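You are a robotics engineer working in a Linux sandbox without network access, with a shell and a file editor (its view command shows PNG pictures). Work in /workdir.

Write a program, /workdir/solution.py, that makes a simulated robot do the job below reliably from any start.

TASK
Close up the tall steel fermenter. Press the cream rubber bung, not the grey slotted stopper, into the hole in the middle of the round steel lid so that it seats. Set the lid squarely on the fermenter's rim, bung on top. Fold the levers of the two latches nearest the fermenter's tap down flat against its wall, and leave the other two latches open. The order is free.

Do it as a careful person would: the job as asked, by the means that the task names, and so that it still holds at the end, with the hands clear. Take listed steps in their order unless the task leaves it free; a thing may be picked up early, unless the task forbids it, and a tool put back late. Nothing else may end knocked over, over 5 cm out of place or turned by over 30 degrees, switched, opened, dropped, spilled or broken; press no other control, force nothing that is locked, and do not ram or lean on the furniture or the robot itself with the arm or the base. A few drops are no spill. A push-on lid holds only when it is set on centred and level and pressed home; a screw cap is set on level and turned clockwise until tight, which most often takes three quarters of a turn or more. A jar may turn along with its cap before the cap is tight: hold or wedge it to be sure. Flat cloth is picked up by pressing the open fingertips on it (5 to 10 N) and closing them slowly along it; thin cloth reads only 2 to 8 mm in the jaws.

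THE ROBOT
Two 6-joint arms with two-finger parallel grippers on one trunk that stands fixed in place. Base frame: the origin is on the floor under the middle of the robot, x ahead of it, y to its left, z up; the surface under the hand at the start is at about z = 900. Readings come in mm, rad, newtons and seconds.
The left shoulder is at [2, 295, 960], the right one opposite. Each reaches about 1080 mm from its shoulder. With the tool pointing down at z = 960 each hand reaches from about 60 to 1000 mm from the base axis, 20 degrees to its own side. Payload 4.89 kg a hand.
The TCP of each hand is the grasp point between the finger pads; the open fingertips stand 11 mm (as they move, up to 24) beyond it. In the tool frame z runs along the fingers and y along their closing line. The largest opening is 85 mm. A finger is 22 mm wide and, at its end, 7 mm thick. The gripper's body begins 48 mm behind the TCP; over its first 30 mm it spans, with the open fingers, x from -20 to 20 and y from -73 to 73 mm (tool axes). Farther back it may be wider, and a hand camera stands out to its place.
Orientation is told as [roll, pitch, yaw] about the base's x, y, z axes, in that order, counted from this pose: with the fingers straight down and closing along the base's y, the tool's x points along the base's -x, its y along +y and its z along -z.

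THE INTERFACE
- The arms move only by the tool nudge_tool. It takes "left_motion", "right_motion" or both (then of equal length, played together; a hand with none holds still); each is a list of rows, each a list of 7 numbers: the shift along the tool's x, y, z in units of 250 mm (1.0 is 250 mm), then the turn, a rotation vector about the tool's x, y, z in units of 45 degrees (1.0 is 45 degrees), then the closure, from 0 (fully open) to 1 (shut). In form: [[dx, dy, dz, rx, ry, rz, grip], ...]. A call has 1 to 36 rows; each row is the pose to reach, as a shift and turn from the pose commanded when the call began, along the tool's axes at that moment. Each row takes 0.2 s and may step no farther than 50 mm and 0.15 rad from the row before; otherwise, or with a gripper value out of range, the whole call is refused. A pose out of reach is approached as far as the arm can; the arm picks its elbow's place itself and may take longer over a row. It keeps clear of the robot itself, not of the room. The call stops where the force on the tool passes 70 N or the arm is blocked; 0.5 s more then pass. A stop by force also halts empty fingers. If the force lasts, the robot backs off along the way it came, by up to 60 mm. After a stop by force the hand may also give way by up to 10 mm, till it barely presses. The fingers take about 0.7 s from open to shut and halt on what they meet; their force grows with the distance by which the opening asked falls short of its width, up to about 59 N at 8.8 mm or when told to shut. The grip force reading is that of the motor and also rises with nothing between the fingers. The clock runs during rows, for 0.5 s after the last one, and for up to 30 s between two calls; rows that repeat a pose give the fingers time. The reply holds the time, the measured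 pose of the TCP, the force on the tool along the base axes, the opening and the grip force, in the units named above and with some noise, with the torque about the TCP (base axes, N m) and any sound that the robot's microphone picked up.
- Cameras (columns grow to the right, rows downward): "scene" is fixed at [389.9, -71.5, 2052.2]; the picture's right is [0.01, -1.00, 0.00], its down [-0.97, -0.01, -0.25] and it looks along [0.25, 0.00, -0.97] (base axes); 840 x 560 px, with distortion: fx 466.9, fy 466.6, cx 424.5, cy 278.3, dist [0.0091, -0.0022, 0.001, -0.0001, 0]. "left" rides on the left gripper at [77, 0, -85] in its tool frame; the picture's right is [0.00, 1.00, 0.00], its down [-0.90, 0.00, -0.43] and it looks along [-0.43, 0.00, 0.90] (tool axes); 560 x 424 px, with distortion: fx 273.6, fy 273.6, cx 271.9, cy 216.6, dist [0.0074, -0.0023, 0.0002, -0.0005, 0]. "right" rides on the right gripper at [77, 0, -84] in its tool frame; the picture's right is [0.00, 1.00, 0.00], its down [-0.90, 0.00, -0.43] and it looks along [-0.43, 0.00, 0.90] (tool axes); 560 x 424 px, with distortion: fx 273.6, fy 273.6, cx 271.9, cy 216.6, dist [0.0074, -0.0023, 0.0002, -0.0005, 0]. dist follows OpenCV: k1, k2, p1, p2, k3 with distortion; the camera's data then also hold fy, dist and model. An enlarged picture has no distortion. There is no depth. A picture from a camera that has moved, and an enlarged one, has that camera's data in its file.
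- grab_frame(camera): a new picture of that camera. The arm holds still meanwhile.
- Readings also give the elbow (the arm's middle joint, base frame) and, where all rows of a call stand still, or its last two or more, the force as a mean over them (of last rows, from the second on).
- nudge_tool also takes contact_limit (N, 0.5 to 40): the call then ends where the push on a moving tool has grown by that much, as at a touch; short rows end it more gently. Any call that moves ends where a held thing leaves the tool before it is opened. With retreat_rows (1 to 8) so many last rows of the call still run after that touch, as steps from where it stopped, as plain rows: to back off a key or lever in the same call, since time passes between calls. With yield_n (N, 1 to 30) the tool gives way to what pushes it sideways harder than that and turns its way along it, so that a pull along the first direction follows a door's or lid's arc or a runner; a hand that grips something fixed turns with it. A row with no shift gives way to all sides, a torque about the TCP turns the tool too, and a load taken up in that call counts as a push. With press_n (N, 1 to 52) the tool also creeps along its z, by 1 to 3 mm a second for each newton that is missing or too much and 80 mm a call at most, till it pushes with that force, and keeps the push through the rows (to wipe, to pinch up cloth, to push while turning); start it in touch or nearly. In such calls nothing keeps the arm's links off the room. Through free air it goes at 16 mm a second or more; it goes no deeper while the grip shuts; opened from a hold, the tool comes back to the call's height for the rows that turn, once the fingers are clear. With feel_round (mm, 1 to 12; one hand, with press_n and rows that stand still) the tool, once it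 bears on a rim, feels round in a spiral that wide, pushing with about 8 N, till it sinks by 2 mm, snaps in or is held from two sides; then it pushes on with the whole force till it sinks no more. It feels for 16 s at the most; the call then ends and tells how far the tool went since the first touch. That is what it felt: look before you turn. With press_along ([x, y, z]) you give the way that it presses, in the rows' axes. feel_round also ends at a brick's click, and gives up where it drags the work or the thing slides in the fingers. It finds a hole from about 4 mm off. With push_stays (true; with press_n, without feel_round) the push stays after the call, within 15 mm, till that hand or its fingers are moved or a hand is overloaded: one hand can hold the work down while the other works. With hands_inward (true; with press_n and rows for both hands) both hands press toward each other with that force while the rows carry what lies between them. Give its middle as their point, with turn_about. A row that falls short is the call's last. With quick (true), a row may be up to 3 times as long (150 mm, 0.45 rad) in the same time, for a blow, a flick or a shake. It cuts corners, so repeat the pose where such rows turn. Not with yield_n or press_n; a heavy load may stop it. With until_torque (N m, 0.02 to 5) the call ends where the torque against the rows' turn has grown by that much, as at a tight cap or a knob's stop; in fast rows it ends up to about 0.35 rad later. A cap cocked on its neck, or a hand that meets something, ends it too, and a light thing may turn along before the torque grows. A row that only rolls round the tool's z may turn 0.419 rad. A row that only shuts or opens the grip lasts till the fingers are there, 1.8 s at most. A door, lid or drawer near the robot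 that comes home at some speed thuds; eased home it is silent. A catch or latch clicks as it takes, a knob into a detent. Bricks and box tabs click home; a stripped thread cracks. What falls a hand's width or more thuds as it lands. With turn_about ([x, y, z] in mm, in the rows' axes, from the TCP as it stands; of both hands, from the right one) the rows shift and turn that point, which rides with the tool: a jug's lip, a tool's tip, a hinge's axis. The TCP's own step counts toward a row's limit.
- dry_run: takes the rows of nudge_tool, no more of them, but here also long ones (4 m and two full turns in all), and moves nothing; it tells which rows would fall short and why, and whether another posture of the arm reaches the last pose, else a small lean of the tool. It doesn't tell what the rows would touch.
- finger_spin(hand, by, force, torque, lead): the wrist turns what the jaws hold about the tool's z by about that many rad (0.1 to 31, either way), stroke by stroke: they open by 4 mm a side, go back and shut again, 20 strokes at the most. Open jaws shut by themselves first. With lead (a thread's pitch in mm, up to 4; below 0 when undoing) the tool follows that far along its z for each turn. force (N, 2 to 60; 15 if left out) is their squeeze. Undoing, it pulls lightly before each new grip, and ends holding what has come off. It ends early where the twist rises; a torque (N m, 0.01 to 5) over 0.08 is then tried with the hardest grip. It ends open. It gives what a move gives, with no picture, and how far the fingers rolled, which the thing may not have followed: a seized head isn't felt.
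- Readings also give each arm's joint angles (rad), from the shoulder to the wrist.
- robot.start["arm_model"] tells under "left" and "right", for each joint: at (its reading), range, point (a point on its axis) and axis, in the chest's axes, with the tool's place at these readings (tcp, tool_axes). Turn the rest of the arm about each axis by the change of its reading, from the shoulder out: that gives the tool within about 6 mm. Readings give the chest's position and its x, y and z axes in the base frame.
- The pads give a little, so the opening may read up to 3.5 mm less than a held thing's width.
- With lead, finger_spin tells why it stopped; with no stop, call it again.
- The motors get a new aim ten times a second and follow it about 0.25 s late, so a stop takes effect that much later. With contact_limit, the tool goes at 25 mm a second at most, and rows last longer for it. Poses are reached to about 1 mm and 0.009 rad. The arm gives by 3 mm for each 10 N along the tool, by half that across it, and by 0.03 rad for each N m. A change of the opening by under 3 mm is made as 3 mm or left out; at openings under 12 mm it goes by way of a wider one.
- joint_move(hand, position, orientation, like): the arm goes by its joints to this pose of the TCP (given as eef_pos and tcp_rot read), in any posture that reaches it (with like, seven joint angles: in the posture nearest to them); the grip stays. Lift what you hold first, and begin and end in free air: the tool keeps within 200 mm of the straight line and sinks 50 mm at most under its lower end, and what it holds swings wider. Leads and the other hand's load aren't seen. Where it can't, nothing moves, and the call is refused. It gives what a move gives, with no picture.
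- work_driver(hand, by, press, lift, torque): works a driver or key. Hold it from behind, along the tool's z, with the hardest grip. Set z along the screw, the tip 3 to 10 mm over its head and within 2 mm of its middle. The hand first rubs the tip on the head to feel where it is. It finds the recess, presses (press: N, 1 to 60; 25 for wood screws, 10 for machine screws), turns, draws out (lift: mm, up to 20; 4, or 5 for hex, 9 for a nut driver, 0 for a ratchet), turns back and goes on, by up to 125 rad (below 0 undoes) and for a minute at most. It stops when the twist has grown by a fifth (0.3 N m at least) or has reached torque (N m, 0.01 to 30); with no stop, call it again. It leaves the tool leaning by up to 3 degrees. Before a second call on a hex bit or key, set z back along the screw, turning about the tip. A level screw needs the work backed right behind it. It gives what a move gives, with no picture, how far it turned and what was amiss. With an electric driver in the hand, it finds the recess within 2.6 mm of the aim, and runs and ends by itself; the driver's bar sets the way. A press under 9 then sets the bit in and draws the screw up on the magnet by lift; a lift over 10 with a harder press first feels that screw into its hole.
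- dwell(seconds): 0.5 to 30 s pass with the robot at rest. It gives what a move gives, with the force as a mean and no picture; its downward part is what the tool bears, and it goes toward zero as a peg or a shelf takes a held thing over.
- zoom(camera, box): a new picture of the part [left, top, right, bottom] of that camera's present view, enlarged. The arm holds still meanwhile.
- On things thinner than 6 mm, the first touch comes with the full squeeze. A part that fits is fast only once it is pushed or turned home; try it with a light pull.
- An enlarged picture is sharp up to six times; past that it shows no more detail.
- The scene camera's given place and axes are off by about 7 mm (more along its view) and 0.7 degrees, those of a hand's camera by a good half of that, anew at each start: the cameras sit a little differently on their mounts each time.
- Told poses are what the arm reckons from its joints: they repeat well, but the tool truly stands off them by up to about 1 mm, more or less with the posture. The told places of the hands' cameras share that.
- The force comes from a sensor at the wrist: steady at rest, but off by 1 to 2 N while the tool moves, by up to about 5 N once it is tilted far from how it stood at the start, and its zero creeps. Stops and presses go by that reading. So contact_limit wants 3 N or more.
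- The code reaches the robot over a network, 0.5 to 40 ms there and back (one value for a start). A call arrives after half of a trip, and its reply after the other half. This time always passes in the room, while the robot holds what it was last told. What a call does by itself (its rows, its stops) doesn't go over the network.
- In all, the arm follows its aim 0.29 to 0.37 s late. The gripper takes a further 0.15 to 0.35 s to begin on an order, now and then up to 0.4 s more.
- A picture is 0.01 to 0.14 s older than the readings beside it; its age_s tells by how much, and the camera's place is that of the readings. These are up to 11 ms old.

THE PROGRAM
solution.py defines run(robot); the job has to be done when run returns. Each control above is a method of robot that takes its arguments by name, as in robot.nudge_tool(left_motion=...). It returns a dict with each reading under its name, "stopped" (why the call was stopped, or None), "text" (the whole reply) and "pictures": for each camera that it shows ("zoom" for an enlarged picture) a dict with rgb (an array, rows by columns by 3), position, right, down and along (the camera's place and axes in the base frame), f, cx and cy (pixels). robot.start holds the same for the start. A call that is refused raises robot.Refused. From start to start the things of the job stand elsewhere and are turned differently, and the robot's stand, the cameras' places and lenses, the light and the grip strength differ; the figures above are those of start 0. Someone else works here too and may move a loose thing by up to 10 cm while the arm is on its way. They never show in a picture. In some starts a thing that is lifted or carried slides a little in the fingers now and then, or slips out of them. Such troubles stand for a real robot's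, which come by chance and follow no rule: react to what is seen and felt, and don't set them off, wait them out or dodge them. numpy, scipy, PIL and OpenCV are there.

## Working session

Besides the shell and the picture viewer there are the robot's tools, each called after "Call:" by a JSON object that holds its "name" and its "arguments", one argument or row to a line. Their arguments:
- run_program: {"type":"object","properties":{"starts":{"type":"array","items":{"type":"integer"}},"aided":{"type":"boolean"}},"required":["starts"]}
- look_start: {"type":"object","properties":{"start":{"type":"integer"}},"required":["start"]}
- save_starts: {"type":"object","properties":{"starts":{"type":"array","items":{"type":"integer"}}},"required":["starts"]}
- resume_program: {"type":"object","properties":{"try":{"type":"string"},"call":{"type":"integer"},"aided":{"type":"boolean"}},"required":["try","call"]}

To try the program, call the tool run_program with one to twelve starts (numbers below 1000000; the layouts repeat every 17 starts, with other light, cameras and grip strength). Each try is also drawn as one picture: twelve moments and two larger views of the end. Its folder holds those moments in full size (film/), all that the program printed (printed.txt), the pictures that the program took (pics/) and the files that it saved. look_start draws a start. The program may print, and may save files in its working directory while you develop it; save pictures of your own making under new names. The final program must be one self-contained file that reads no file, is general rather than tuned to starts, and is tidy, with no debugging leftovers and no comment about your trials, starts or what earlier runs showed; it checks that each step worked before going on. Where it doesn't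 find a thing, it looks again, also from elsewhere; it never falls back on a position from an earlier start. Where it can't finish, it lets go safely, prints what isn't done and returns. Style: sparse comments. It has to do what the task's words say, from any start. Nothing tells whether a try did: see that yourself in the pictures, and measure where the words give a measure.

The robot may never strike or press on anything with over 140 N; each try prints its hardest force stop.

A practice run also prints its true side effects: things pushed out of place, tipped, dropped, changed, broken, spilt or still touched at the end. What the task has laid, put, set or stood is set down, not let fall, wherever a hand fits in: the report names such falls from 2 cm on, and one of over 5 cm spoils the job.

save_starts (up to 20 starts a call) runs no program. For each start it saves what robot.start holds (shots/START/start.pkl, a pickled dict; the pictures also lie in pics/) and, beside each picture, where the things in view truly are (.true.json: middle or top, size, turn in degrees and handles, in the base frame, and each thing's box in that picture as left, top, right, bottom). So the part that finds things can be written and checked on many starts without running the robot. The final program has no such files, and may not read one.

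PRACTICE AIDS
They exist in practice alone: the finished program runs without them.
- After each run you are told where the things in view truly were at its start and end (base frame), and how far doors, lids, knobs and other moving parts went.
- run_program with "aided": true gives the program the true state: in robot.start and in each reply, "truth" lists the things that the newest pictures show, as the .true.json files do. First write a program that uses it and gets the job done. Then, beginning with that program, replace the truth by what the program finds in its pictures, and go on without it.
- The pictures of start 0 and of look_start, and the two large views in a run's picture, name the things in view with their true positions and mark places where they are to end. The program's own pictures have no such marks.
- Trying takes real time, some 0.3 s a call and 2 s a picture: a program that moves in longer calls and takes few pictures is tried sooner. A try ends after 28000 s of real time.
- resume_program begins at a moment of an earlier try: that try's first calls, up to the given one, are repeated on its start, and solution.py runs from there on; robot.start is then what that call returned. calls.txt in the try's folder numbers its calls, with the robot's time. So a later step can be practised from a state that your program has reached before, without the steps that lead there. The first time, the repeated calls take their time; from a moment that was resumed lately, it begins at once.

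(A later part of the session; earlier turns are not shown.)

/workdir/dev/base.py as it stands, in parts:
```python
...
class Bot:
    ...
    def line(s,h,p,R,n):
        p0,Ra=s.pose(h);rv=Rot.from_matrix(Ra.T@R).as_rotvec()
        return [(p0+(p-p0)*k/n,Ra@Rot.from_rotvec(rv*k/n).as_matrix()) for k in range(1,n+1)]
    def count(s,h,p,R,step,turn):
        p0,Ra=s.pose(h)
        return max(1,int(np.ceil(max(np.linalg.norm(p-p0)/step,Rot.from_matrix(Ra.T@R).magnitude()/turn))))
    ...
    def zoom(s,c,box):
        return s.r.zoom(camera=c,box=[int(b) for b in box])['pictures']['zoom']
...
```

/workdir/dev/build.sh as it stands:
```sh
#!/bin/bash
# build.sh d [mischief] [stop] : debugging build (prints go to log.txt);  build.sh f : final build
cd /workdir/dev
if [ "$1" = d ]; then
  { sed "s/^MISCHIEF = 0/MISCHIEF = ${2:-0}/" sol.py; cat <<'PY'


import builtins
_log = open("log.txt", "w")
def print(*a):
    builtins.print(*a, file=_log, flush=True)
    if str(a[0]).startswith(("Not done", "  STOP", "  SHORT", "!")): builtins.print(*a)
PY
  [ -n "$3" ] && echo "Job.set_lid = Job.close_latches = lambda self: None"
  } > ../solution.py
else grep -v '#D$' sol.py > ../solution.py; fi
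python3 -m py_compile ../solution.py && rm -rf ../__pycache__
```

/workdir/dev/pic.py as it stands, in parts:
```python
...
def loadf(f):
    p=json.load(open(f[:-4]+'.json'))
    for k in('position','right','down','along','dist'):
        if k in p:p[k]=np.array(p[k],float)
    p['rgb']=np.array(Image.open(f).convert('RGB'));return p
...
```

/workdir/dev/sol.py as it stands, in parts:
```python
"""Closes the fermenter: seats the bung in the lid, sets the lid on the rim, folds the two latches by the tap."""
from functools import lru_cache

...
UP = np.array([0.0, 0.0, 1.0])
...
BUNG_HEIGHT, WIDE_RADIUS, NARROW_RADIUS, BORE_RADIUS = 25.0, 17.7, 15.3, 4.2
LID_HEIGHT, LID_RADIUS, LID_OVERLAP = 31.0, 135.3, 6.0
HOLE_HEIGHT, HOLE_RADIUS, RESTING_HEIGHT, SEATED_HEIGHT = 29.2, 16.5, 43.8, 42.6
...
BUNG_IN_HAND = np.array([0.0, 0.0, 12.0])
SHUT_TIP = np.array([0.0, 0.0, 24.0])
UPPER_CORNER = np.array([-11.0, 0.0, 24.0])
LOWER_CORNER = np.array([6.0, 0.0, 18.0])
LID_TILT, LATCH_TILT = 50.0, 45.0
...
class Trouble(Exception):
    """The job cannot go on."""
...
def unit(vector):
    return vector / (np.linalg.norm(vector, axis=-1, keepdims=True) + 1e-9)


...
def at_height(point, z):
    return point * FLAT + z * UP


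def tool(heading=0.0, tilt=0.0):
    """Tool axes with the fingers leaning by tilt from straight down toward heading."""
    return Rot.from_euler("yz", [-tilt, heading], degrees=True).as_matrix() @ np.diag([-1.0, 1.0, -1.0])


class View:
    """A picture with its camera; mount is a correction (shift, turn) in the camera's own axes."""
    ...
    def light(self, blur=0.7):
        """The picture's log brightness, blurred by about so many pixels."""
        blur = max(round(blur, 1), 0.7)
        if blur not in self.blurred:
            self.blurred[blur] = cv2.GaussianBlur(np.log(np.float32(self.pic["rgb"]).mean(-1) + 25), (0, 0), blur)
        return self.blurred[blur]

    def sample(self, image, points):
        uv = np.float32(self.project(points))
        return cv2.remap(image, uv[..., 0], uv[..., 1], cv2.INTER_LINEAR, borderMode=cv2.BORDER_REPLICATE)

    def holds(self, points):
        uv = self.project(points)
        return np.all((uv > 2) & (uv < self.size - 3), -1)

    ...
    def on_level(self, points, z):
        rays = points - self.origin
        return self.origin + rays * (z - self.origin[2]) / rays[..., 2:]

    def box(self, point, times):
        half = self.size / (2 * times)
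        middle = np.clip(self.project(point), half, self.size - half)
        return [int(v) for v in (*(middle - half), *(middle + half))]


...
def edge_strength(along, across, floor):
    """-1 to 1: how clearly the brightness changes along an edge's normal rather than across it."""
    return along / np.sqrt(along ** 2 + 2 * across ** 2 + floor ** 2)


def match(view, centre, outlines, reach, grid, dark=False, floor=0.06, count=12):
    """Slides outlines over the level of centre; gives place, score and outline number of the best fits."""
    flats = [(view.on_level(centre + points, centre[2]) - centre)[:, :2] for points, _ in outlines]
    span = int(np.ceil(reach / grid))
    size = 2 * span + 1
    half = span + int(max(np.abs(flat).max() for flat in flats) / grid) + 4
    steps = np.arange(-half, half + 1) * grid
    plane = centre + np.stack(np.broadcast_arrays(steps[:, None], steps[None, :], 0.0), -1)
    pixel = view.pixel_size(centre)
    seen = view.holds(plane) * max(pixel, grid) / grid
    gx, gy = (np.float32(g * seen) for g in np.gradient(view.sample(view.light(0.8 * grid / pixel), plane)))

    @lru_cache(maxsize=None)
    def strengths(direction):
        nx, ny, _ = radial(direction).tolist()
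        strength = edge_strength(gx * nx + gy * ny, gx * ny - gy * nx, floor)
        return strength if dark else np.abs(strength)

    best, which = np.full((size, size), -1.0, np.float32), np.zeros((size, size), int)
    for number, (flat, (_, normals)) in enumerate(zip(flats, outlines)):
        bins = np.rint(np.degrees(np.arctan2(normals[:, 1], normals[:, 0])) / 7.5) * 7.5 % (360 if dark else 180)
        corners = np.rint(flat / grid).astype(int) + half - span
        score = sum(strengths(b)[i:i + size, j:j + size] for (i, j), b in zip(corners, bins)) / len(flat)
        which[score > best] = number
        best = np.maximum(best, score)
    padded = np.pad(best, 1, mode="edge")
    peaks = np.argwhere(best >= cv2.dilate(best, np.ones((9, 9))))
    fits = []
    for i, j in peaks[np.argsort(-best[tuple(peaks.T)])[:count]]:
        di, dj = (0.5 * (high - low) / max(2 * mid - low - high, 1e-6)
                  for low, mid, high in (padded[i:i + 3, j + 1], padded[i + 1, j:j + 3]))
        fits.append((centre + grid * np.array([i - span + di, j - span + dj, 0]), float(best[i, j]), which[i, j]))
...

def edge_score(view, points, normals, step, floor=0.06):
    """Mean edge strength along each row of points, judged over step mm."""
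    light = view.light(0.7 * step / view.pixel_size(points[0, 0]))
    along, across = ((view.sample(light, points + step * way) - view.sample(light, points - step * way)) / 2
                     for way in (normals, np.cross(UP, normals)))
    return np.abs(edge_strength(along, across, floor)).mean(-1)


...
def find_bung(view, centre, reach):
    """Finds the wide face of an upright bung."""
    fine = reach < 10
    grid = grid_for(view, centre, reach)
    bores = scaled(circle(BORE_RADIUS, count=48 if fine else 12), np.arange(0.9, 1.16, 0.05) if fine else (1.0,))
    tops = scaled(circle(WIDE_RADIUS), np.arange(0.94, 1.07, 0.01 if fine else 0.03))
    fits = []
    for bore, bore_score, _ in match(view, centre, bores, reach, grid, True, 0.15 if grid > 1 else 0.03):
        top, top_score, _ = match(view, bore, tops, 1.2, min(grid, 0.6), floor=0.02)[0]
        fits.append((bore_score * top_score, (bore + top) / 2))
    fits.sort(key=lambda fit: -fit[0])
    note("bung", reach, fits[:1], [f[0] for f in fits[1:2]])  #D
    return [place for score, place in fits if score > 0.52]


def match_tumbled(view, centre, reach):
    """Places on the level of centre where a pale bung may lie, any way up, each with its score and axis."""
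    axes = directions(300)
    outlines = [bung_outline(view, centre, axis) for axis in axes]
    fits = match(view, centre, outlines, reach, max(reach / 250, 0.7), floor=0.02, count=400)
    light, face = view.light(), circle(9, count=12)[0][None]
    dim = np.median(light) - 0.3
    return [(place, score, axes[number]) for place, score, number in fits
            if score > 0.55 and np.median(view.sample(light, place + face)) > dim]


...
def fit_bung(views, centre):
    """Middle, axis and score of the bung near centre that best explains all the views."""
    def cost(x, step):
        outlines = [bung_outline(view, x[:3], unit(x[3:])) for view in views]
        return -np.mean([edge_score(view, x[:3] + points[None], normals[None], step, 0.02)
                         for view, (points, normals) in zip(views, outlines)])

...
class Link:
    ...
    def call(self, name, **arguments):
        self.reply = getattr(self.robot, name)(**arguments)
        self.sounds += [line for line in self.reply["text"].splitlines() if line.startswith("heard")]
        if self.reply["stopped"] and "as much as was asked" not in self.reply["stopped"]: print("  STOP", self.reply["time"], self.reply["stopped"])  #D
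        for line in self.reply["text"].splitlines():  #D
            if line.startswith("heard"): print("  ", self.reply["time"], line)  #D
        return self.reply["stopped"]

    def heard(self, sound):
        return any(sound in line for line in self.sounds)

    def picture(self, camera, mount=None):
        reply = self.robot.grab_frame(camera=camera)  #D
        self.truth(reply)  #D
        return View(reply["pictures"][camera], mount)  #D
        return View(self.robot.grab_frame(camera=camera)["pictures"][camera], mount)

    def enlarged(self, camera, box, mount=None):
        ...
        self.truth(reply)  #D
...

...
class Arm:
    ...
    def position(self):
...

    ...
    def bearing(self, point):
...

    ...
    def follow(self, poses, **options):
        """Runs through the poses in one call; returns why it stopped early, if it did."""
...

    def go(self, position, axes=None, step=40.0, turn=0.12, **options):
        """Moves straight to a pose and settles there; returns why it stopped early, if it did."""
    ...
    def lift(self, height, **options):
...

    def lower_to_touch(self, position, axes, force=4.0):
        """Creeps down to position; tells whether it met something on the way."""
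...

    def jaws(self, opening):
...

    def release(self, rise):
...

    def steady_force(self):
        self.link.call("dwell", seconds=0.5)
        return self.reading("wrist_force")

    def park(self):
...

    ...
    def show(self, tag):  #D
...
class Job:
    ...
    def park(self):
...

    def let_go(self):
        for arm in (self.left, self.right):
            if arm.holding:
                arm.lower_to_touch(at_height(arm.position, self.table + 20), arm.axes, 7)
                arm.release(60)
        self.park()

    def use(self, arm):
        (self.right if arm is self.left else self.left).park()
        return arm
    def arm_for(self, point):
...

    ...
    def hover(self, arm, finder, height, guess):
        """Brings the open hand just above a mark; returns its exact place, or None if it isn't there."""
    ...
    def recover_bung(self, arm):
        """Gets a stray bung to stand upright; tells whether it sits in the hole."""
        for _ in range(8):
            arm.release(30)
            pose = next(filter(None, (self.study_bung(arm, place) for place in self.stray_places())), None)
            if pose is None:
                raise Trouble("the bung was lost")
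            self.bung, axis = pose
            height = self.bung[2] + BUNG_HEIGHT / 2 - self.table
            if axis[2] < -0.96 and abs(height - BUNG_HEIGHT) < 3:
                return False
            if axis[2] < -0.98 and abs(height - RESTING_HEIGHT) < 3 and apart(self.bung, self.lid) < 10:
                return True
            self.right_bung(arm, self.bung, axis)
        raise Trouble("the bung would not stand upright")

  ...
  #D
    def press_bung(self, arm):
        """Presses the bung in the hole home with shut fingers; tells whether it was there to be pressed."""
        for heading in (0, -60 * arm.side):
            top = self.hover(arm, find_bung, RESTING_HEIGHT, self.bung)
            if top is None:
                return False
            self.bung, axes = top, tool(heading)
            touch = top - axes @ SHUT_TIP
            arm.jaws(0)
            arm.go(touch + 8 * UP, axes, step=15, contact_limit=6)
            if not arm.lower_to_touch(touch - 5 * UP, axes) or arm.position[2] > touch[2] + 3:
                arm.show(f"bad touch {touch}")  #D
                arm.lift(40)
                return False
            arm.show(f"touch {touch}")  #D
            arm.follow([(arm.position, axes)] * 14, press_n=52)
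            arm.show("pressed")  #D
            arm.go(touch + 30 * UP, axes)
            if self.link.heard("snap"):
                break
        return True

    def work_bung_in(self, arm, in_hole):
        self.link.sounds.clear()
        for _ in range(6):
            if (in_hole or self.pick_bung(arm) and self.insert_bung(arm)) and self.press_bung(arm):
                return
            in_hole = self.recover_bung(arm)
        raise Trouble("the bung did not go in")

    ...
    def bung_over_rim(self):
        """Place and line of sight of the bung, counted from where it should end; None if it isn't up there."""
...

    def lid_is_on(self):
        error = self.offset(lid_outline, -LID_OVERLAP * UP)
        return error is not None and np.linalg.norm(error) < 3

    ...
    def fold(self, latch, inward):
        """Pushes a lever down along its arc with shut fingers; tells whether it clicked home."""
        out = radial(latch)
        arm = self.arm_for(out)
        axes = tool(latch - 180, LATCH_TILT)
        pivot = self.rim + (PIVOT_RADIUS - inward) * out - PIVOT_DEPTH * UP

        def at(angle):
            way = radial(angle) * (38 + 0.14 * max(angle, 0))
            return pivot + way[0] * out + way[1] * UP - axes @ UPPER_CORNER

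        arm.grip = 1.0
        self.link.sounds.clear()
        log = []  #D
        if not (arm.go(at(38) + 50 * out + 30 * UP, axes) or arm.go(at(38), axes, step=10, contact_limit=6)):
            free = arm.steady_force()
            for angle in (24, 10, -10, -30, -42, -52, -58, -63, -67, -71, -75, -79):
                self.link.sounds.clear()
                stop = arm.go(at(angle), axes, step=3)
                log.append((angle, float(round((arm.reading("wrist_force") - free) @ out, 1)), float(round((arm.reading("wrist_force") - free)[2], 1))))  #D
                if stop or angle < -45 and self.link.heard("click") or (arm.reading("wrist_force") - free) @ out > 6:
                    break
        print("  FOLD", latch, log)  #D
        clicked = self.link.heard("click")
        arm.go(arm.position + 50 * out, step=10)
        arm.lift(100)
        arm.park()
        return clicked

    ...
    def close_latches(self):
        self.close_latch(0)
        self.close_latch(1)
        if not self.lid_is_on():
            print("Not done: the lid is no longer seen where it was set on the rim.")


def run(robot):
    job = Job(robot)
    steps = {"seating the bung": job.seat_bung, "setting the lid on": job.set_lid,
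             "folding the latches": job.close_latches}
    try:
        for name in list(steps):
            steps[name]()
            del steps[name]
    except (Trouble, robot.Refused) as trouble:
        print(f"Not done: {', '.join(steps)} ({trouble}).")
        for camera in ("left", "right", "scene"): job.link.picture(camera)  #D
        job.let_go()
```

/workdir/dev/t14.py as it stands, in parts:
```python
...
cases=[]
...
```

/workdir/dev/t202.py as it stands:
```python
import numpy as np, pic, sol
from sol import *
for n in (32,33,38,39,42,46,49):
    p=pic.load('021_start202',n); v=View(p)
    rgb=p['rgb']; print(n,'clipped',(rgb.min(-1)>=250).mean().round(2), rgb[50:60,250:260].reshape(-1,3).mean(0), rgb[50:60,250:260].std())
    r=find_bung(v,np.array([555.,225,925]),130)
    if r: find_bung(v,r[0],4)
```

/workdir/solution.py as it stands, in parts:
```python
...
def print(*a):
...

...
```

```bash
cd /workdir/dev; python3 - <<'E'
s=open('sol.py').read()
def rep(a,b):
    global s
    assert s.count(a)==1,(a,s.count(a))
    s=s.replace(a,b)

# glare
rep('''    def sample(self, image, points):''','''    @cached_property
    def glare(self):
        """1 where the picture is white all around, so that no edge can show."""
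        return cv2.erode(np.float32(self.light(1.0) > np.log(250 + 25)), np.ones((3, 3)))

    def sample(self, image, points):''')
rep("from functools import lru_cache","from functools import cached_property, lru_cache")
rep('''def match(view, centre, outlines, reach, grid, dark=False, floor=0.06, count=12):
    """Slides outlines over the level of centre; gives place, score and outline number of the best fits."""''',
'''def match(view, centre, outlines, reach, grid, dark=False, floor=0.06, count=12, excused=0.0):
    """Slides outlines over the level of centre; gives place, score and outline number of the best fits.
    The share excused of an outline may be lost in glare at no cost to its score."""''')
rep('''    gx, gy = (np.float32(g * seen) for g in np.gradient(view.sample(view.light(0.8 * grid / pixel), plane)))
''','''    gx, gy = (np.float32(g * seen) for g in np.gradient(view.sample(view.light(0.8 * grid / pixel), plane)))
    glare = view.sample(view.glare, plane)
''')
rep('''        corners = np.rint(flat / grid).astype(int) + half - span
        score = sum(strengths(b)[i:i + size, j:j + size] for (i, j), b in zip(corners, bins)) / len(flat)
''','''        windows = [np.s_[i:i + size, j:j + size] for i, j in np.rint(flat / grid).astype(int) + half - span]
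        score = sum(strengths(b)[window] for window, b in zip(windows, bins)) / len(flat)
        if excused and glare.any():
            score /= 1 - np.minimum(sum(glare[window] for window in windows) / len(flat), excused)
''')
rep('''def edge_score(view, points, normals, step, floor=0.06):''','''def edge_score(view, points, normals, step, floor=0.06, excused=0.0):''')
rep('''    return np.abs(edge_strength(along, across, floor)).mean(-1)
''','''    lost = np.minimum(view.sample(view.glare, points).mean(-1), excused)
    return np.abs(edge_strength(along, across, floor)).mean(-1) / (1 - lost)
''')
rep("min(grid, 0.6), floor=0.02)[0]","min(grid, 0.6), floor=0.02, excused=0.7)[0]")
rep("floor=0.02, count=400)","floor=0.02, count=400, excused=0.4)")
rep("normals[None], step, 0.02)","normals[None], step, 0.02, 0.45)")

# sounds
rep('''        self.sounds += [line for line in self.reply["text"].splitlines() if line.startswith("heard")]
''','''        for line in self.reply["text"].splitlines():
            if line.startswith("heard"):
                self.sounds += re.findall("click|snap|pop", line)
''')
rep('''from functools import''','''import re
from functools import''')
rep('''    def heard(self, sound):
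        return any(sound in line for line in self.sounds)
''','''    def last_heard(self, *sounds):
        return next((sound for sound in reversed(self.sounds) if sound in sounds), None)
''')
rep('''    def press_bung(self, arm):
        """Presses the bung in the hole home with shut fingers; tells whether it was there to be pressed."""
        for heading in (0, -60 * arm.side):
            top = self.hover(arm, find_bung, RESTING_HEIGHT, self.bung)
            if top is None:
                return False
            self.bung, axes = top, tool(heading)
            touch = top - axes @ SHUT_TIP
            arm.jaws(0)
            arm.go(touch + 8 * UP, axes, step=15, contact_limit=6)
            if not arm.lower_to_touch(touch - 5 * UP, axes) or arm.position[2] > touch[2] + 3:
                arm.show(f"bad touch {touch}")  #D
                arm.lift(40)
                return False
            arm.show(f"touch {touch}")  #D
            arm.follow([(arm.position, axes)] * 14, press_n=52)
            arm.show("pressed")  #D
            arm.go(touch + 30 * UP, axes)
            if self.link.heard("snap"):
                break
        return True

    def work_bung_in(self, arm, in_hole):
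        self.link.sounds.clear()
''','''    def press_bung(self, arm):
        """Presses the bung in the hole home; tells whether it was there to be pressed."""
        for heading in (0, -60 * arm.side):
            top = self.hover(arm, find_bung, RESTING_HEIGHT, self.bung)
            if top is None:
                return False
            self.bung, axes = top, tool(heading)
            if not arm.press(top - axes @ SHUT_TIP, axes):
                return False
            if self.link.last_heard("snap", "pop") == "snap":
                break
        return True

    def work_bung_in(self, arm, in_hole):
''')
rep('''    def steady_force(self):''','''    def press(self, touch, axes):
        """Presses down hard with shut fingers if they meet something at about this place; tells whether they did."""
        self.jaws(0)
        self.go(touch + 8 * UP, axes, step=15, contact_limit=6)
        met = self.lower_to_touch(touch - 5 * UP, axes) and self.position[2] < touch[2] + 3
        self.show(f"touch {met} {touch}")  #D
        if met:
            # The arm gives twice as much along the tool as across it.
            along = unit(-UP @ axes * [1, 1, 2])
            self.follow([(self.position, axes)] * 14, press_n=52, press_along=along.tolist())
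            self.show("pressed")  #D
        self.go(touch + 40 * UP, axes)
        return met

    def steady_force(self):''')
rep('''    def lid_is_on(self):''','''    def reseat_bung(self):
        """Presses the bung home again, up on the fermenter, if it was heard to pop out of its seat."""
        for _ in range(3):
            aloft = self.bung_over_rim() if self.link.last_heard("snap", "pop") == "pop" else None
            if aloft is None:
                return
            arm = self.arm_for(self.rim)
            axes = tool(arm.bearing(self.rim), LID_TILT)
            touch = self.rim + (RESTING_HEIGHT - LID_OVERLAP) * UP + aloft[0] - axes @ SHUT_CORNER
            arm.go(touch + 50 * UP, axes)
            arm.press(touch, axes)
            arm.park()

    def lid_is_on(self):''')
rep('''SHUT_TIP = np.array([0.0, 0.0, 24.0])
''','''SHUT_TIP = np.array([0.0, 0.0, 24.0])
SHUT_CORNER = np.array([8.0, 0.0, 24.0])
''')
rep('''            self.park()
            aloft = self.bung_over_rim()
''','''            self.park()
            self.reseat_bung()
            aloft = self.bung_over_rim()
''')
rep('''        arm.grip = 1.0
        self.link.sounds.clear()
''','''        arm.grip = 1.0
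        clicked = False
''')
rep('''                self.link.sounds.clear()
                stop = arm.go(at(angle), axes, step=3)
''','''                clicks = self.link.sounds.count("click")
                stop = arm.go(at(angle), axes, step=3)
                clicked = self.link.sounds.count("click") > clicks
''')
rep('''if stop or angle < -45 and self.link.heard("click") or (arm''','''if stop or clicked and angle < -45 or (arm''')
rep('''        clicked = self.link.heard("click")
''','')
rep('''        if not self.lid_is_on():
            print("Not done: the lid is no longer seen where it was set on the rim.")
''','''
    def check(self):
        self.reseat_bung()
        if self.link.last_heard("snap", "pop") == "pop":
            raise Trouble("the bung has come out of its seat")
        if not self.lid_is_on():
            raise Trouble("the lid is no longer seen where it was set on the rim")
''')
rep('''"folding the latches": job.close_latches}''','''"folding the latches": job.close_latches, "making sure that lid and bung still sit": job.check}''')
open('sol.py','w').write(s)
E
sed -i 's/Job.set_lid = Job.close_latches = /Job.set_lid = Job.close_latches = Job.check = /' build.sh
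python3 t202.py; ls; grep -l STUDY ../runs/*/log.txt | tr '\n' ' '
```

```text
32 clipped 0.31 [254.2 254.1 254.2] 1.299140741669919
     bung 130 ((0.895 [550.9 231.5 925. ])) (0.266)
     bung 4 ((0.88 [550.9 231.5 925. ])) ()
33 clipped 0.93 [254.5 254.6 254.5] 0.8884193204162599
     bung 130 ((0.877 [551.8 231.7 925. ])) (0.14)
     bung 4 ((0.916 [551.7 231.4 925. ])) ()
38 clipped 0.64 [254.3 254.1 254.2] 1.2905640455070626
     bung 130 ((1 [551.1 229.5 925. ])) (0.335)
     bung 4 ((1.03 [550.8 229.6 925. ])) ()
39 clipped 0.95 [254.  254.1 254. ] 1.289181480199312
     bung 130 ((0.882 [551.  230.2 925. ])) (0.182)
     bung 4 ((0.969 [550.8 230.2 925. ])) ()
42 clipped 0.88 [254.3 254.4 254.4] 0.9640827534789509
     bung 130 ((0.918 [551.4 226.2 925. ])) (0.245)
     bung 4 ((0.923 [551.3 226.6 925. ])) (-0.0073)
46 clipped 0.88 [254.1 254.2 254. ] 1.2357813542676372
     bung 130 ((0.907 [548.3 232.2 925. ])) (0.235)
     bung 4 ((0.923 [548.8 232.3 925. ])) ()
49 clipped 0.91 [254.1 253.9 253.7] 1.2958866548515044
     bung 130 ((0.967 [551.2 231.5 925. ])) (0.17)
     bung 4 ((1.01 [551.  231.4 925. ])) ()
T.json
base.py
build.sh
e1.py
e2.py
e3.py
e4.py
e5.py
e6.py
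e7.py
e8.py
expo.py
kin.py
mont.py
pic.py
sol.py
sol_020.py
sol_v1.py
sol_v2.py
t1.py
t10.py
t11.py
t12.py
t13.py
t14.py
t2.py
t202.py
t205.py
t3.py
t4.py
t5.py
t6.py
t7.py
t8.py
t9.py
vis.py
../runs/017_start100/log.txt ../runs/017_start101/log.txt ../runs/017_start102/log.txt ../runs/017_start103/log.txt ../runs/017_start104/log.txt ../runs/017_start105/log.txt ../runs/019_start110/log.txt ../runs/019_start111/log.txt ../runs/019_start112/log.txt ../runs/019_start113/log.txt ../runs/019_start114/log.txt ../runs/020_start111/log.txt ../runs/020_start112/log.txt ../runs/020_start115/log.txt ../runs/020_start116/log.txt 
```

```bash
cd /workdir/dev; cat t14.py | head -60; grep -E 'STUDY|MOUNT|TRUE.*bung' ../runs/020_start115/log.txt | cut -c1-200 | head -30
```

```text
from sol import *
import sol,sys,re
from pic import loadf,save
import glob,json,time
sol.note=lambda *a:None
cases=[]
for s in (16,17,18,19,20,21):
    d=f'/workdir/runs/014_start{s}'
    c=json.load(open(d+'/case.json'))
    cases.append((s,[View(loadf(f),np.array(c['mount'])) for f in sorted(glob.glob(d+'/pics/*zoom.png'))[-4:]],np.array(c['truth'][0])))
def grab(run,P,lo,hi):
    d='/workdir/runs/'+run
    L=[l for l in open(d+'/log.txt') if 'MOUNT' in l][0];a=[np.array(x.split(),float) for x in re.findall(r'\[([^\]]*)\]',L)];m=np.r_[a[0],np.radians(a[1])]
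    V=[]
    for f in sorted(glob.glob(d+'/pics/*zoom.png')):
        if lo<int(f.split('/')[-1][:3])<hi:
            p=loadf(f);v=View(p,m)
            if p['position'][2]<1300 and v.holds(P):V.append(v)
    return V[:4]
P=np.array([505,229,916.5]);cases.append(('112lying',grab('019_start112',P,159,400),P))
P=np.array([465.7,-52,925]);cases.append(('112hole',grab('019_start112',P,159,400),P))
P=np.array([320,-95,925]);cases.append(('111edge',grab('019_start111',P,60,130),P))
P=np.array([512,240,916]);cases.append(('111lying',grab('019_start111',P,90,200),P))
for name,V,tr in cases[::int(sys.argv[1])]:
    for sol.FLOOR in (0.02,0.01):
        t=time.time();mid,ax,sc=fit_bung(V,at_height(tr,925)+[8,-9,0])
        print(name,len(V),sol.FLOOR,mid,tr,ax*100,round(sc,2),round(time.time()-t),flush=True)
      TRUE 9.9 drilled bung [500.0, 180.0, 912.0] 0 [900.0, 925.0]
  MOUNT left 6 [ 2.9 -0.5 -2.1] [-0.2  0.3 -0.2] mark [ 451.3 -107.5  928.8] res 0.72
      TRUE 63.0 drilled bung [573.0, 40.0, 913.0] 180 [900.0, 925.0]
  STUDY [576.8  30.3 924.6] [571.4  40.6 912. ] [ -0.6  -0.4 100. ] 180.0 0.89
      TRUE 92.3 drilled bung [572.0, 40.0, 913.0] 179 [900.0, 925.0]
      TRUE 107.1 drilled bung [507.0, 171.0, 918.0] 90 [894.0, 942.0]
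      TRUE 118.5 drilled bung [507.0, 173.0, 917.0] 84 [892.0, 942.0]
  STUDY [506.5 171.5 924.6] [505.7 172.9 916.5] [ -1.4  99.5 -10.4] 84.0 0.83
      TRUE 150.9 drilled bung [507.0, 173.0, 916.0] 83 [891.0, 941.0]
      TRUE 165.5 drilled bung [508.0, 172.0, 919.0] 39 [895.0, 944.0]
      TRUE 177.2 drilled bung [508.0, 183.0, 913.0] 0 [900.0, 925.0]
  STUDY [506.5 172.  924.6] [506.3 183.2 911.8] [  4.3   1.6 -99.9] 3.0 0.92
      TRUE 213.8 drilled bung [498.0, -108.0, 951.0] 0 [938.0, 963.0]
      TRUE 218.1 drilled bung [454.0, -108.0, 948.0] 0 [935.0, 961.0]
      TRUE 226.5 drilled bung [453.0, -108.0, 932.0] 0 [919.0, 944.0]
      TRUE 248.5 drilled bung [453.0, -108.0, 930.0] 0 [918.0, 943.0]
  MOUNT right 6 [-0.6 -0.2  1. ] [ 0.3  0.2 -0.2] mark [ 452.6 -108.3  941.6] res 0.65
      TRUE 305.3 drilled bung [517.0, -95.0, 930.0] 0 [918.0, 943.0]
      TRUE 328.7 drilled bung [520.0, -95.0, 1290.0] 1 [1277.0, 1303.0]
      TRUE 334.6 drilled bung [869.0, -15.0, 1287.0] 1 [1275.0, 1300.0]
      TRUE 336.8 drilled bung [867.0, -13.0, 1257.0] 1 [1244.0, 1270.0]
      TRUE 340.5 drilled bung [866.0, -13.0, 1242.0] 0 [1229.0, 1255.0]
```

```bash
cd /workdir/dev; cat > t15.py <<'E'
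exec(open('t14.py').read().split('for name,V,tr in')[0])
def bright(v,level):
    p=dict(v.pic); rgb=p['rgb'].astype(np.float32)
    g=level/np.median(rgb.mean(-1))
    p['rgb']=np.clip(np.clip(rgb*g,0,255)+np.random.normal(0,1.8,rgb.shape),0,255).astype(np.uint8)
    w=View(p); w.origin,w.axes=v.origin,v.axes; return w
k=int(sys.argv[1])
for name,V,tr in cases[k::2]:
    for level in (None,270,300):
        W=V if level is None else [bright(v,level) for v in V]
        t=time.time();mid,ax,sc=fit_bung(W,at_height(tr,925)+[8,-9,0])
        print(name,len(V),level,'clip',np.mean([w.glare.mean() for w in W]).round(2),mid-tr,ax*100,round(sc,2),round(time.time()-t),flush=True)
if k==0:
  zs=sorted(glob.glob('/workdir/runs/021_start202/pics/*zoom.png'))
  zs=[f for f in zs if int(f.split('/')[-1][:3])>=39 and loadf(f)['position'][2]<1300]
  for i in range(0,min(len(zs),40),4):
    V=[View(loadf(f)) for f in zs[i:i+4]]
    c=np.mean([v.on_level(v.origin+v.axes@np.r_[(v.size/2-v.middle)/v.focal,1],925.) for v in V],0)
    mid,ax,sc=fit_bung(V,c); print(202,zs[i][-12:],c,mid,ax*100,round(sc,2),flush=True)
E
(OMP_NUM_THREADS=1 python3 t15.py 0 > /tmp/o0 2>&1 & OMP_NUM_THREADS=1 python3 t15.py 1 > /tmp/o1 2>&1; wait); cat /tmp/o0 /tmp/o1
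```

```text
16 4 None clip 0.05 [-0.3  0.1 -0.6] [-43.1  89.6 -11. ] 0.87 9
16 4 270 clip 0.46 [ 0.6  1.  -1.3] [-41.4  90.4 -10.6] 0.93 10
16 4 300 clip 0.59 [-0.1  0.9  1. ] [-43.1  89.6 -10.6] 0.79 10
18 4 None clip 0.0 [-0.1  0.8 -1. ] [ 10.6 -98.9 -10. ] 0.77 10
18 4 270 clip 0.62 [-0.8 -0.3  2.3] [  6.6 -99.6   6.6] 0.72 11
18 4 300 clip 0.75 [-19.   24.6  -0.5] [-86.4 -41.6 -28.4] 0.67 11
20 4 None clip 0.0 [-0.5 -0.5  0. ] [ -3.1 -15.3  98.8] 0.92 9
20 4 270 clip 0.53 [-0.6 -0.2  0.2] [ -3.9 -10.5  99.4] 0.92 10
20 4 300 clip 0.69 [-0.4 -0.5  0.1] [ -4.7 -12.4  99.1] 0.86 10
112lying 4 None clip 0.0 [-0.3 -1.8  1.2] [  0.8  99.4 -10.7] 0.78 11
112lying 4 270 clip 0.82 [-0.1 -2.   1.7] [-1.5 99.9 -4.5] 0.8 10
112lying 4 300 clip 0.9 [ 1.  -4.   1.5] [89.6 27.3 34.9] 0.66 11
111edge 3 None clip 0.0 [-16.  -22.1 -15.6] [95.9 13.4 25. ] 0.63 8
111edge 3 270 clip 0.56 [-17.4 -17.5 -12.2] [96.2  9.6 25.5] 0.76 7
111edge 3 300 clip 0.67 [-17.1 -26.3  -7.1] [95.5 16.1 25. ] 0.8 8
202 039_zoom.png [567.  251.3 925. ] [552.7 231.6 914.9] [ 24.5   9.9 -96.5] 0.82
202 058_zoom.png [568.5 249.9 925. ] [553.2 231.9 916.3] [ 31.6   5.  -94.7] 0.82
202 072_zoom.png [432.7  -8.8 925. ] [403.8  31.8 911.5] [99.9  0.3 -4.3] 0.52
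202 086_zoom.png [424.1  37.5 925. ] [402.9  42.  914. ] [99.7 -1.3  8.2] 0.64
202 100_zoom.png [423.6  55.5 925. ] [400.6  39.6 909.9] [99.9 -2.7 -3.1] 0.59
202 114_zoom.png [424.2  49.5 925. ] [403.2  44.9 912.3] [99.6 -3.4  7.9] 0.59
202 128_zoom.png [567.1 251.4 925. ] [553.3 232.2 915.2] [ 30.3   5.6 -95.1] 0.8
202 145_zoom.png [569.6 250.9 925. ] [552.  232.  915.3] [ 16.    7.4 -98.4] 0.83
202 159_zoom.png [232.8 -80.6 925. ] [208.1 -69.5 912.1] [-99.3  10.9  -5.1] 0.35
202 174_zoom.png [317.9  -3.  925. ] [362.   -8.9 907.4] [-91.1 -10.9 -39.9] 0.41
17 4 None clip 0.0 [-0.3 -0.8 -0.5] [   1.9   -1.8 -100. ] 0.92 9
17 4 270 clip 0.58 [ 3.2  1.2 -4.4] [ 32.2  16.9 -93.2] 0.98 10
17 4 300 clip 0.72 [ 1.5  1.4 -1.1] [ 24.4  18.4 -95.2] 0.91 9
19 4 None clip 0.0 [-0.3 -0.3 -0.5] [ 14.3 -32.9 -93.3] 0.92 9
19 4 270 clip 0.49 [-0.2  2.4 -4.9] [ 10.    3.3 -99.4] 0.77 10
19 4 300 clip 0.67 [ 0.6  1.1 -4.6] [ 18.8 -12.5 -97.4] 0.67 10
21 4 None clip 0.0 [-0.4 -0.4 -1.6] [-99.   -2.3 -14.2] 0.86 10
21 4 270 clip 0.53 [-0.3  1.1 -5.4] [-98.8  -2.1 -15.3] 0.98 10
21 4 300 clip 0.65 [-0.   0.5 -3.7] [-99.2  -4.  -12.1] 0.93 10
112hole 4 None clip 0.0 [  8.7 -33.3  -9.8] [86.3 38.9 32.2] 0.52 10
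112hole 4 270 clip 0.53 [17.5  7.7 -9.2] [-85.  -36.6  37.8] 0.62 10
112hole 4 300 clip 0.68 [16.2  5.2 -5.1] [-87.8 -24.7  40.9] 0.6 11
111lying 4 None clip 0.0 [ 0.2 -0.4  0.4] [ -5.2 -99.6  -7.3] 0.83 10
111lying 4 270 clip 0.72 [ 1.6 -1.4 -5.9] [ -8.7 -99.4  -7. ] 0.8 10
111lying 4 300 clip 0.88 [-2.7  0.5  1.6] [ -9.2 -99.2  -9.1] 0.76 11
```

```bash
cd /workdir/dev; python3 - <<'E'
s=open('sol.py').read()
def rep(a,b):
    global s
    assert s.count(a)==1,(a,s.count(a))
    s=s.replace(a,b)
rep('''count=12, excused=0.0):
    """Slides outlines over the level of centre; gives place, score and outline number of the best fits.
    The share excused of an outline may be lost in glare at no cost to its score."""''','''count=12, in_glare=0.0):
    """Slides outlines over the level of centre; gives place, score and outline number of the best fits.
    in_glare is the score of those parts of an outline that are lost in glare."""''')
rep('''    glare = view.sample(view.glare, plane)
''','''    credit = in_glare * view.sample(view.glare, plane) * view.holds(plane)
''')
rep("return strength if dark else np.abs(strength)","return strength if dark else np.maximum(np.abs(strength), credit)")
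rep('''        windows = [np.s_[i:i + size, j:j + size] for i, j in np.rint(flat / grid).astype(int) + half - span]
        score = sum(strengths(b)[window] for window, b in zip(windows, bins)) / len(flat)
        if excused and glare.any():
            score /= 1 - np.minimum(sum(glare[window] for window in windows) / len(flat), excused)
''','''        corners = np.rint(flat / grid).astype(int) + half - span
        score = sum(strengths(b)[i:i + size, j:j + size] for (i, j), b in zip(corners, bins)) / len(flat)
''')
rep("floor=0.06, excused=0.0):","floor=0.06, in_glare=0.0):")
rep('''    lost = np.minimum(view.sample(view.glare, points).mean(-1), excused)
    return np.abs(edge_strength(along, across, floor)).mean(-1) / (1 - lost)
''','''    credit = in_glare * view.sample(view.glare, points)
    return np.maximum(np.abs(edge_strength(along, across, floor)), credit).mean(-1)
''')
rep("excused=0.7","in_glare=0.6")
rep("excused=0.4","in_glare=0.45")
rep("step, 0.02, 0.45)","step, 0.02, 0.5)")
open('sol.py','w').write(s)
E
python3 t202.py | tr '\n' ' '; echo
(OMP_NUM_THREADS=1 python3 t15.py 0 > /tmp/o0 2>&1 & OMP_NUM_THREADS=1 python3 t15.py 1 > /tmp/o1 2>&1; wait); cat /tmp/o0 /tmp/o1 | grep -v None
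```

```text
32 clipped 0.31 [254.2 254.1 254.2] 1.299140741669919      bung 130 ((0.778 [550.6 230.5 925. ])) (0.337)      bung 4 ((0.779 [550.6 230.5 925. ])) () 33 clipped 0.93 [254.5 254.6 254.5] 0.8884193204162599      bung 130 ((0.633 [551.4 231.2 925. ])) (0.173)      bung 4 ((0.654 [551.2 231.1 925. ])) () 38 clipped 0.64 [254.3 254.1 254.2] 1.2905640455070626      bung 130 ((0.685 [551.4 231.  925. ])) (0.357)      bung 4 ((0.689 [551.5 230.9 925. ])) () 39 clipped 0.95 [254.  254.1 254. ] 1.289181480199312      bung 130 ((0.627 [551.1 230.5 925. ])) (0.186)      bung 4 ((0.668 [551.  230.3 925. ])) () 42 clipped 0.88 [254.3 254.4 254.4] 0.9640827534789509      bung 130 ((0.673 [551.4 226.8 925. ])) (0.315)      bung 4 ((0.677 [551.3 226.7 925. ])) () 46 clipped 0.88 [254.1 254.2 254. ] 1.2357813542676372      bung 130 ((0.629 [548.3 232.2 925. ])) (0.299)      bung 4 ((0.645 [548.3 232.  925. ])) () 49 clipped 0.91 [254.1 253.9 253.7] 1.2958866548515044      bung 130 ((0.697 [551.3 231.  925. ])) (0.203)      bung 4 ((0.706 [551.  230.9 925. ])) () 
16 4 270 clip 0.46 [-0.1  0.2 -0.7] [-42.9  89.7 -10.9] 0.75 10
16 4 300 clip 0.59 [-0.3  0.4  0.2] [-42.5  90.   -9.4] 0.68 10
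18 4 270 clip 0.62 [-1.2  0.8  4.3] [ 11.3 -99.3  -1.7] 0.64 10
18 4 300 clip 0.75 [-20.3  30.7  -5. ] [85.8 42.5 29. ] 0.6 10
20 4 270 clip 0.53 [-0.4 -0.6 -0.2] [ -0.  -14.3  99. ] 0.74 10
20 4 300 clip 0.69 [-0.4 -0.5 -0.2] [ -3.9 -12.7  99.1] 0.67 9
112lying 4 270 clip 0.82 [-0.1 -2.1  0.4] [ -0.2  99.1 -13.5] 0.65 10
112lying 4 300 clip 0.9 [-2.4 -4.5  7.3] [96.2  8.3 25.8] 0.58 10
111edge 3 270 clip 0.56 [  7.9 -11.1 -13.4] [-97.5  -7.7 -20.6] 0.67 8
111edge 3 300 clip 0.67 [  9.4 -14.9 -16.9] [96.7 11.8 22.5] 0.69 8
202 039_zoom.png [567.  251.3 925. ] [553.2 232.2 914.7] [ 22.9   9.9 -96.8] 0.67
202 058_zoom.png [568.5 249.9 925. ] [553.2 232.4 915.8] [ 24.9  11.3 -96.2] 0.68
202 072_zoom.png [432.7  -8.8 925. ] [402.   32.5 913. ] [99.9  0.3 -5. ] 0.53
202 086_zoom.png [424.1  37.5 925. ] [400.5  63.9 908.7] [-100.     0.1    2. ] 0.58
202 100_zoom.png [423.6  55.5 925. ] [404.   47.3 911.6] [-100.     1.9    1. ] 0.57
202 114_zoom.png [424.2  49.5 925. ] [400.5  75.9 921.1] [100.    0.9  -0.7] 0.56
202 128_zoom.png [567.1 251.4 925. ] [551.6 231.  915.8] [ 11.6  -2.4 -99.3] 0.65
202 145_zoom.png [569.6 250.9 925. ] [552.9 232.2 915.2] [ 22.    9.7 -97.1] 0.68
202 159_zoom.png [232.8 -80.6 925. ] [208.1 -69.5 912.1] [-99.3  10.9  -5.1] 0.35
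202 174_zoom.png [317.9  -3.  925. ] [362.   -8.9 907.4] [-91.1 -10.9 -39.9] 0.41
17 4 270 clip 0.58 [-0.1 -0.3 -0.8] [  4.7   2.6 -99.9] 0.86 9
17 4 300 clip 0.72 [ 2.8 -2.4 -1.9] [ 28.6 -17.  -94.3] 0.73 10
19 4 270 clip 0.49 [-0.4  0.3 -3. ] [ 11.7 -22.4 -96.8] 0.69 9
19 4 300 clip 0.67 [ 1.2  0.8 -4.6] [ 22.3 -13.8 -96.5] 0.62 9
21 4 270 clip 0.53 [-0.4 -0.3 -1.7] [-99.   -2.5 -13.9] 0.82 10
21 4 300 clip 0.65 [ 0.7  1.4 -7.8] [-98.8  -1.6 -15.4] 0.72 10
112hole 4 270 clip 0.53 [28.1 -2.   3.7] [-96.2 -10.9 -25. ] 0.55 10
112hole 4 300 clip 0.68 [27.8 -2.   5.1] [-93.9 -20.1 -27.8] 0.56 10
111lying 4 270 clip 0.71 [-1.8 -0.3  1.6] [ 5.3 99.6  6.8] 0.66 10
111lying 4 300 clip 0.88 [-2.   0.5  1.7] [ 7.  99.2 10.3] 0.64 11
```

```bash
cd /workdir/dev; python3 - <<'E'
s=open('sol.py').read()
def rep(a,b):
    global s
    assert s.count(a)==1,(a,s.count(a))
    s=s.replace(a,b)
rep("in_glare=0.6","in_glare=0.65")
rep("score > 0.52]","score > 0.5]")
rep("step, 0.02, 0.5)","step, 0.02, 0.58)")
rep("if axis[2] < -0.96 and abs(height - BUNG_HEIGHT) < 3:","if axis[2] < -0.85 and abs(height - BUNG_HEIGHT) < 4.5:")
open('sol.py','w').write(s)
E
(OMP_NUM_THREADS=1 python3 t15.py 0 > /tmp/o0 2>&1 & OMP_NUM_THREADS=1 python3 t15.py 1 > /tmp/o1 2>&1; wait); cat /tmp/o0 /tmp/o1 | grep -v None | cut -c1-110
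./build.sh d; cat >> ../solution.py <<'E'

def run(robot):
    job = Job(robot); arm = job.right; arm.grip = 1.0
    job.table = 900.0
    job.seen_rim = np.array([812.4, -54.0, 1204.3]); job.rim = np.array([817.3, -62.8, 1217.0]); job.latches = [234.25, 144.25, 324.25, 54.25]
    job.link.sounds.append("snap")
    arm.release(45); job.park()
    job.reseat_bung()
    print("  ALOFT", job.bung_over_rim(), job.lid_is_on(), job.link.sounds)
    job.close_latches(); job.check()
    job.link.enlarged("scene", job.link.picture("scene").box(job.rim, 6))
E
```

```text
16 4 270 clip 0.46 [-0.1  0.2 -0.8] [-42.8  89.7 -10.9] 0.77 10
16 4 300 clip 0.59 [-0.2  0.4  0.2] [-42.8  89.9  -9.3] 0.7 10
18 4 270 clip 0.62 [-0.8  0.7  2.9] [ 10.9 -99.4  -1.9] 0.65 10
18 4 300 clip 0.75 [-19.5  29.5  -5.8] [84.8 44.3 29.2] 0.64 11
20 4 270 clip 0.53 [-0.5 -0.7 -0.3] [  0.7 -12.5  99.2] 0.76 9
20 4 300 clip 0.69 [-0.3 -0.6 -0.3] [ -3.7 -12.8  99.1] 0.7 9
112lying 4 270 clip 0.82 [-2.4 -2.1  0.6] [ -2.9  99.2 -12.5] 0.59 10
112lying 4 300 clip 0.9 [-2.6 -4.6  7.4] [96.4  7.1 25.8] 0.63 10
111edge 3 270 clip 0.56 [  7.4 -12.8 -10.4] [-97.2  -8.8 -21.8] 0.71 7
111edge 3 300 clip 0.67 [  8.7 -13.6 -15.4] [-96.9 -10.1 -22.7] 0.73 8
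202 039_zoom.png [567.  251.3 925. ] [552.7 232.2 916.2] [ 22.9  10.2 -96.8] 0.7
202 058_zoom.png [568.5 249.9 925. ] [552.8 232.4 917. ] [ 23.   10.2 -96.8] 0.7
202 072_zoom.png [432.7  -8.8 925. ] [402.   32.2 913.9] [99.9 -0.  -5. ] 0.55
202 086_zoom.png [424.1  37.5 925. ] [403.7  61.4 917.9] [100.   -2.5   0.3] 0.65
202 100_zoom.png [423.6  55.5 925. ] [404.   77.7 915.5] [100.   -1.4   0.5] 0.64
202 114_zoom.png [424.2  49.5 925. ] [400.4  76.4 920.9] [100.   -0.4  -1.4] 0.6
202 128_zoom.png [567.1 251.4 925. ] [551.4 230.7 915.3] [  9.6  -4.  -99.5] 0.67
202 145_zoom.png [569.6 250.9 925. ] [552.4 232.3 916.9] [ 21.7   9.7 -97.1] 0.71
202 159_zoom.png [232.8 -80.6 925. ] [208.1 -69.5 912.1] [-99.3  10.9  -5.1] 0.35
202 174_zoom.png [317.9  -3.  925. ] [362.   -8.9 907.4] [-91.1 -10.9 -39.9] 0.41
17 4 270 clip 0.58 [-0.1 -0.3 -0.8] [  4.    2.6 -99.9] 0.86 10
17 4 300 clip 0.72 [ 3.2  1.  -2.7] [ 29.9  13.9 -94.4] 0.73 9
19 4 270 clip 0.49 [-0.5 -0.6 -1.3] [ 12.6 -32.8 -93.6] 0.7 10
19 4 300 clip 0.67 [ 0.5  3.7 -7.9] [ 12.2  12.1 -98.5] 0.66 9
21 4 270 clip 0.53 [-0.4 -0.3 -1.7] [-99.   -2.5 -14. ] 0.82 9
21 4 300 clip 0.65 [ 12.5   3.5 -15.2] [93.1 21.1 29.6] 0.7 10
112hole 4 270 clip 0.53 [27.8 -1.2  3.9] [-94.3 -18.2 -27.7] 0.61 10
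112hole 4 300 clip 0.68 [28.  -2.1  4.7] [-93.9 -20.  -28.2] 0.62 10
111lying 4 270 clip 0.71 [-1.9  0.3  0.6] [ 8.2 99.3  8.1] 0.67 10
111lying 4 300 clip 0.88 [-2.6  0.5  2. ] [ 7.4 99.2  9.9] 0.67 10
```

Call:
{"name": "resume_program", "arguments": {
  "try": "021_start205",
  "call": 111,
  "aided": true
}}

```text
start 205: the program crashed; ended at 294 s after 100 calls; force stops 0; side effects: none; picture: runs/027_start205/film.png
truly, at the start (base frame, mm): fermenter lid middle [421.0, -137.0, 915.0], turned 2.0 degrees; fermenter rim top [817.0, -63.0, 1217.0], turned -90.0 degrees; front right lid latch middle [729.0, -191.0, 1188.0], turned to 100.0 degrees (shut 0.0, open 100.0); front left lid latch middle [689.0, 25.0, 1188.0], turned to 100.0 degrees (shut 0.0, open 100.0); front left latch bail middle [681.0, 31.0, 1227.0], turned to -118.0 degrees (shut 0.0, open -118.0); front right latch bail middle [723.0, -199.0, 1227.0], turned to -118.0 degrees (shut 0.0, open -118.0); drilled bung middle [450.0, 130.0, 912.0], turned -90.0 degrees
truly, at the end (base frame, mm): fermenter lid middle [818.0, -63.0, 1227.0], turned -34.0 degrees; fermenter rim top [816.0, -60.0, 1217.0], turned -88.0 degrees; front right lid latch middle [741.0, -176.0, 1164.0], turned to 0.0 degrees (shut 0.0, open 100.0); front left lid latch middle [701.0, 15.0, 1164.0], turned to 0.0 degrees (shut 0.0, open 100.0)
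truly, parts that move: front right lid latch turns from 0 (shut) to 100 (open) degrees: 100 at the start, 0 to 100 on the way, 0 at the end; front left lid latch turns from 0 (shut) to 100 (open) degrees: 100 at the start, 0 to 100 on the way, 0 at the end; front left latch bail turns from 0 (shut) to -118 (open) degrees: -118 at the start, -118 to -0 on the way, -0 at the end; front right latch bail turns from 0 (shut) to -118 (open) degrees: -118 at the start, -118 to -0 on the way, -0 at the end; back right latch bail turns from 0 (shut) to -118 (open) degrees: -118 at the start, -118 to -117.1 on the way, -117.1 at the end; back left latch bail turns from 0 (shut) to -118 (open) degrees: -118 at the start, -118 to -116.9 on the way, -116.9 at the end; back right lid latch turns from 0 (shut) to 100 (open) degrees: 100 at the start, 99.2 to 100 on the way, 99.2 at the end; back left lid latch turns from 0 (shut) to 100 (open) degrees: 100 at the start, 99.1 to 100 on the way, 99.1 at the end
Traceback (most recent call last):
  File "solution.py", line 1127, in run
    job.close_latches(); job.check()
                         ~~~~~~~~~^^
  File "solution.py", line 1094, in check
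    raise Trouble("the bung has come out of its seat")
<run_path>.Trouble: the bung has come out of its seat
```

```bash
cd /workdir/runs; d=$(ls -d *start205* | tail -1); echo $d; cut -c1-260 $d/log.txt
```

```text
027_start205
   130.7 heard: pop
      TRUE 136.5 fermenter lid [818.0, -63.0, 1227.0] 0 [1211.0, 1242.0]
      TRUE 136.5 fermenter rim [816.0, -60.0, 1217.0] None None
     bung 115 ((0.964 [ 813.4  -54.4 1240.9])) (0.373)
  touch False [ 806.3  -68.9 1276.4] t=147.7 right [ 806.   -69.3 1280.1] [ -0.1 -50.3  25.2] F [ 1.5 -2.8  3.5] T [10. 29. 36.] w 0.0 g 54.9
     bung 115 ((0.954 [ 813.2  -54.5 1240.9])) (0.379)
  touch False [ 806.1  -69.  1276.4] t=163.3 right [ 805.9  -69.2 1280.1] [  0.3 -50.2  25. ] F [ 1.5 -2.6  3.3] T [11. 28. 34.] w 0.0 g 51.9
     bung 115 ((0.953 [ 813.2  -54.7 1240.9])) (0.399)
  touch False [ 806.1  -69.1 1276.4] t=178.9 right [ 805.9  -69.2 1279.9] [  0.  -50.1  25.2] F [ 1.5 -2.4  3.3] T [11. 29. 36.] w 0.0 g 51.5
     bung 115 ((0.956 [ 813.2  -54.7 1240.9])) (0.395)
  OFFSET lid_outline [-0. -0. -6.] [ 1.  -0.3  0. ] 0.79 2
  ALOFT (array([ 0.8, -0.7,  0. ]), array([-0.6, -0.1,  1. ])) True ['snap', 'pop']
  OFFSET lid_outline [-0. -0. -6.] [ 1.2 -0.1  0. ] 0.81 2
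   209.2 heard: click
  FOLD 234.25 [(24, -0.1, 0.0), (10, 0.3, 0.4), (-10, -0.0, 0.3), (-30, 0.4, 0.2), (-42, -0.0, 0.1), (-52, 0.3, -0.1), (-58, 0.5, 0.3), (-63, 0.4, -0.2), (-67, -0.1, 0.2)]
  LEVER 0 True 0.41 0.31
  OFFSET lid_outline [-0. -0. -6.] [ 1.2 -0.1  0. ] 0.81 2
   239.8 heard: click
  FOLD 144.25 [(24, -0.1, 0.5), (10, 0.2, 0.9), (-10, -0.3, 0.5), (-30, -0.0, 0.7), (-42, 0.2, 0.9), (-52, 0.1, 0.2), (-58, 0.6, 0.2), (-63, 0.3, 0.7)]
  LEVER 1 True 0.32 0.12
     bung 115 ((0.951 [ 813.2  -54.7 1240.9])) (0.324)
  touch False [ 806.1  -69.2 1276.4] t=257.4 right [ 806.2  -69.  1280. ] [  0.1 -50.   25.1] F [ 1.2 -2.3  3. ] T [ 8. 23. 30.] w 0.0 g 52.2
     bung 115 ((0.955 [ 813.1  -54.7 1240.9])) (0.317)
  touch False [ 806.1  -69.1 1276.4] t=272.9 right [ 806.3  -69.6 1280. ] [  0.3 -50.1  24.9] F [ 1.2 -2.2  3.4] T [ 6. 27. 32.] w 0.0 g 51.7
     bung 115 ((0.957 [ 813.1  -54.7 1240.9])) (0.343)
  touch False [ 806.   -69.2 1276.4] t=288.6 right [ 805.7  -69.2 1280. ] [  0.3 -50.2  25. ] F [ 1.7 -2.6  3.8] T [13. 32. 35.] w 0.0 g 51.8
```

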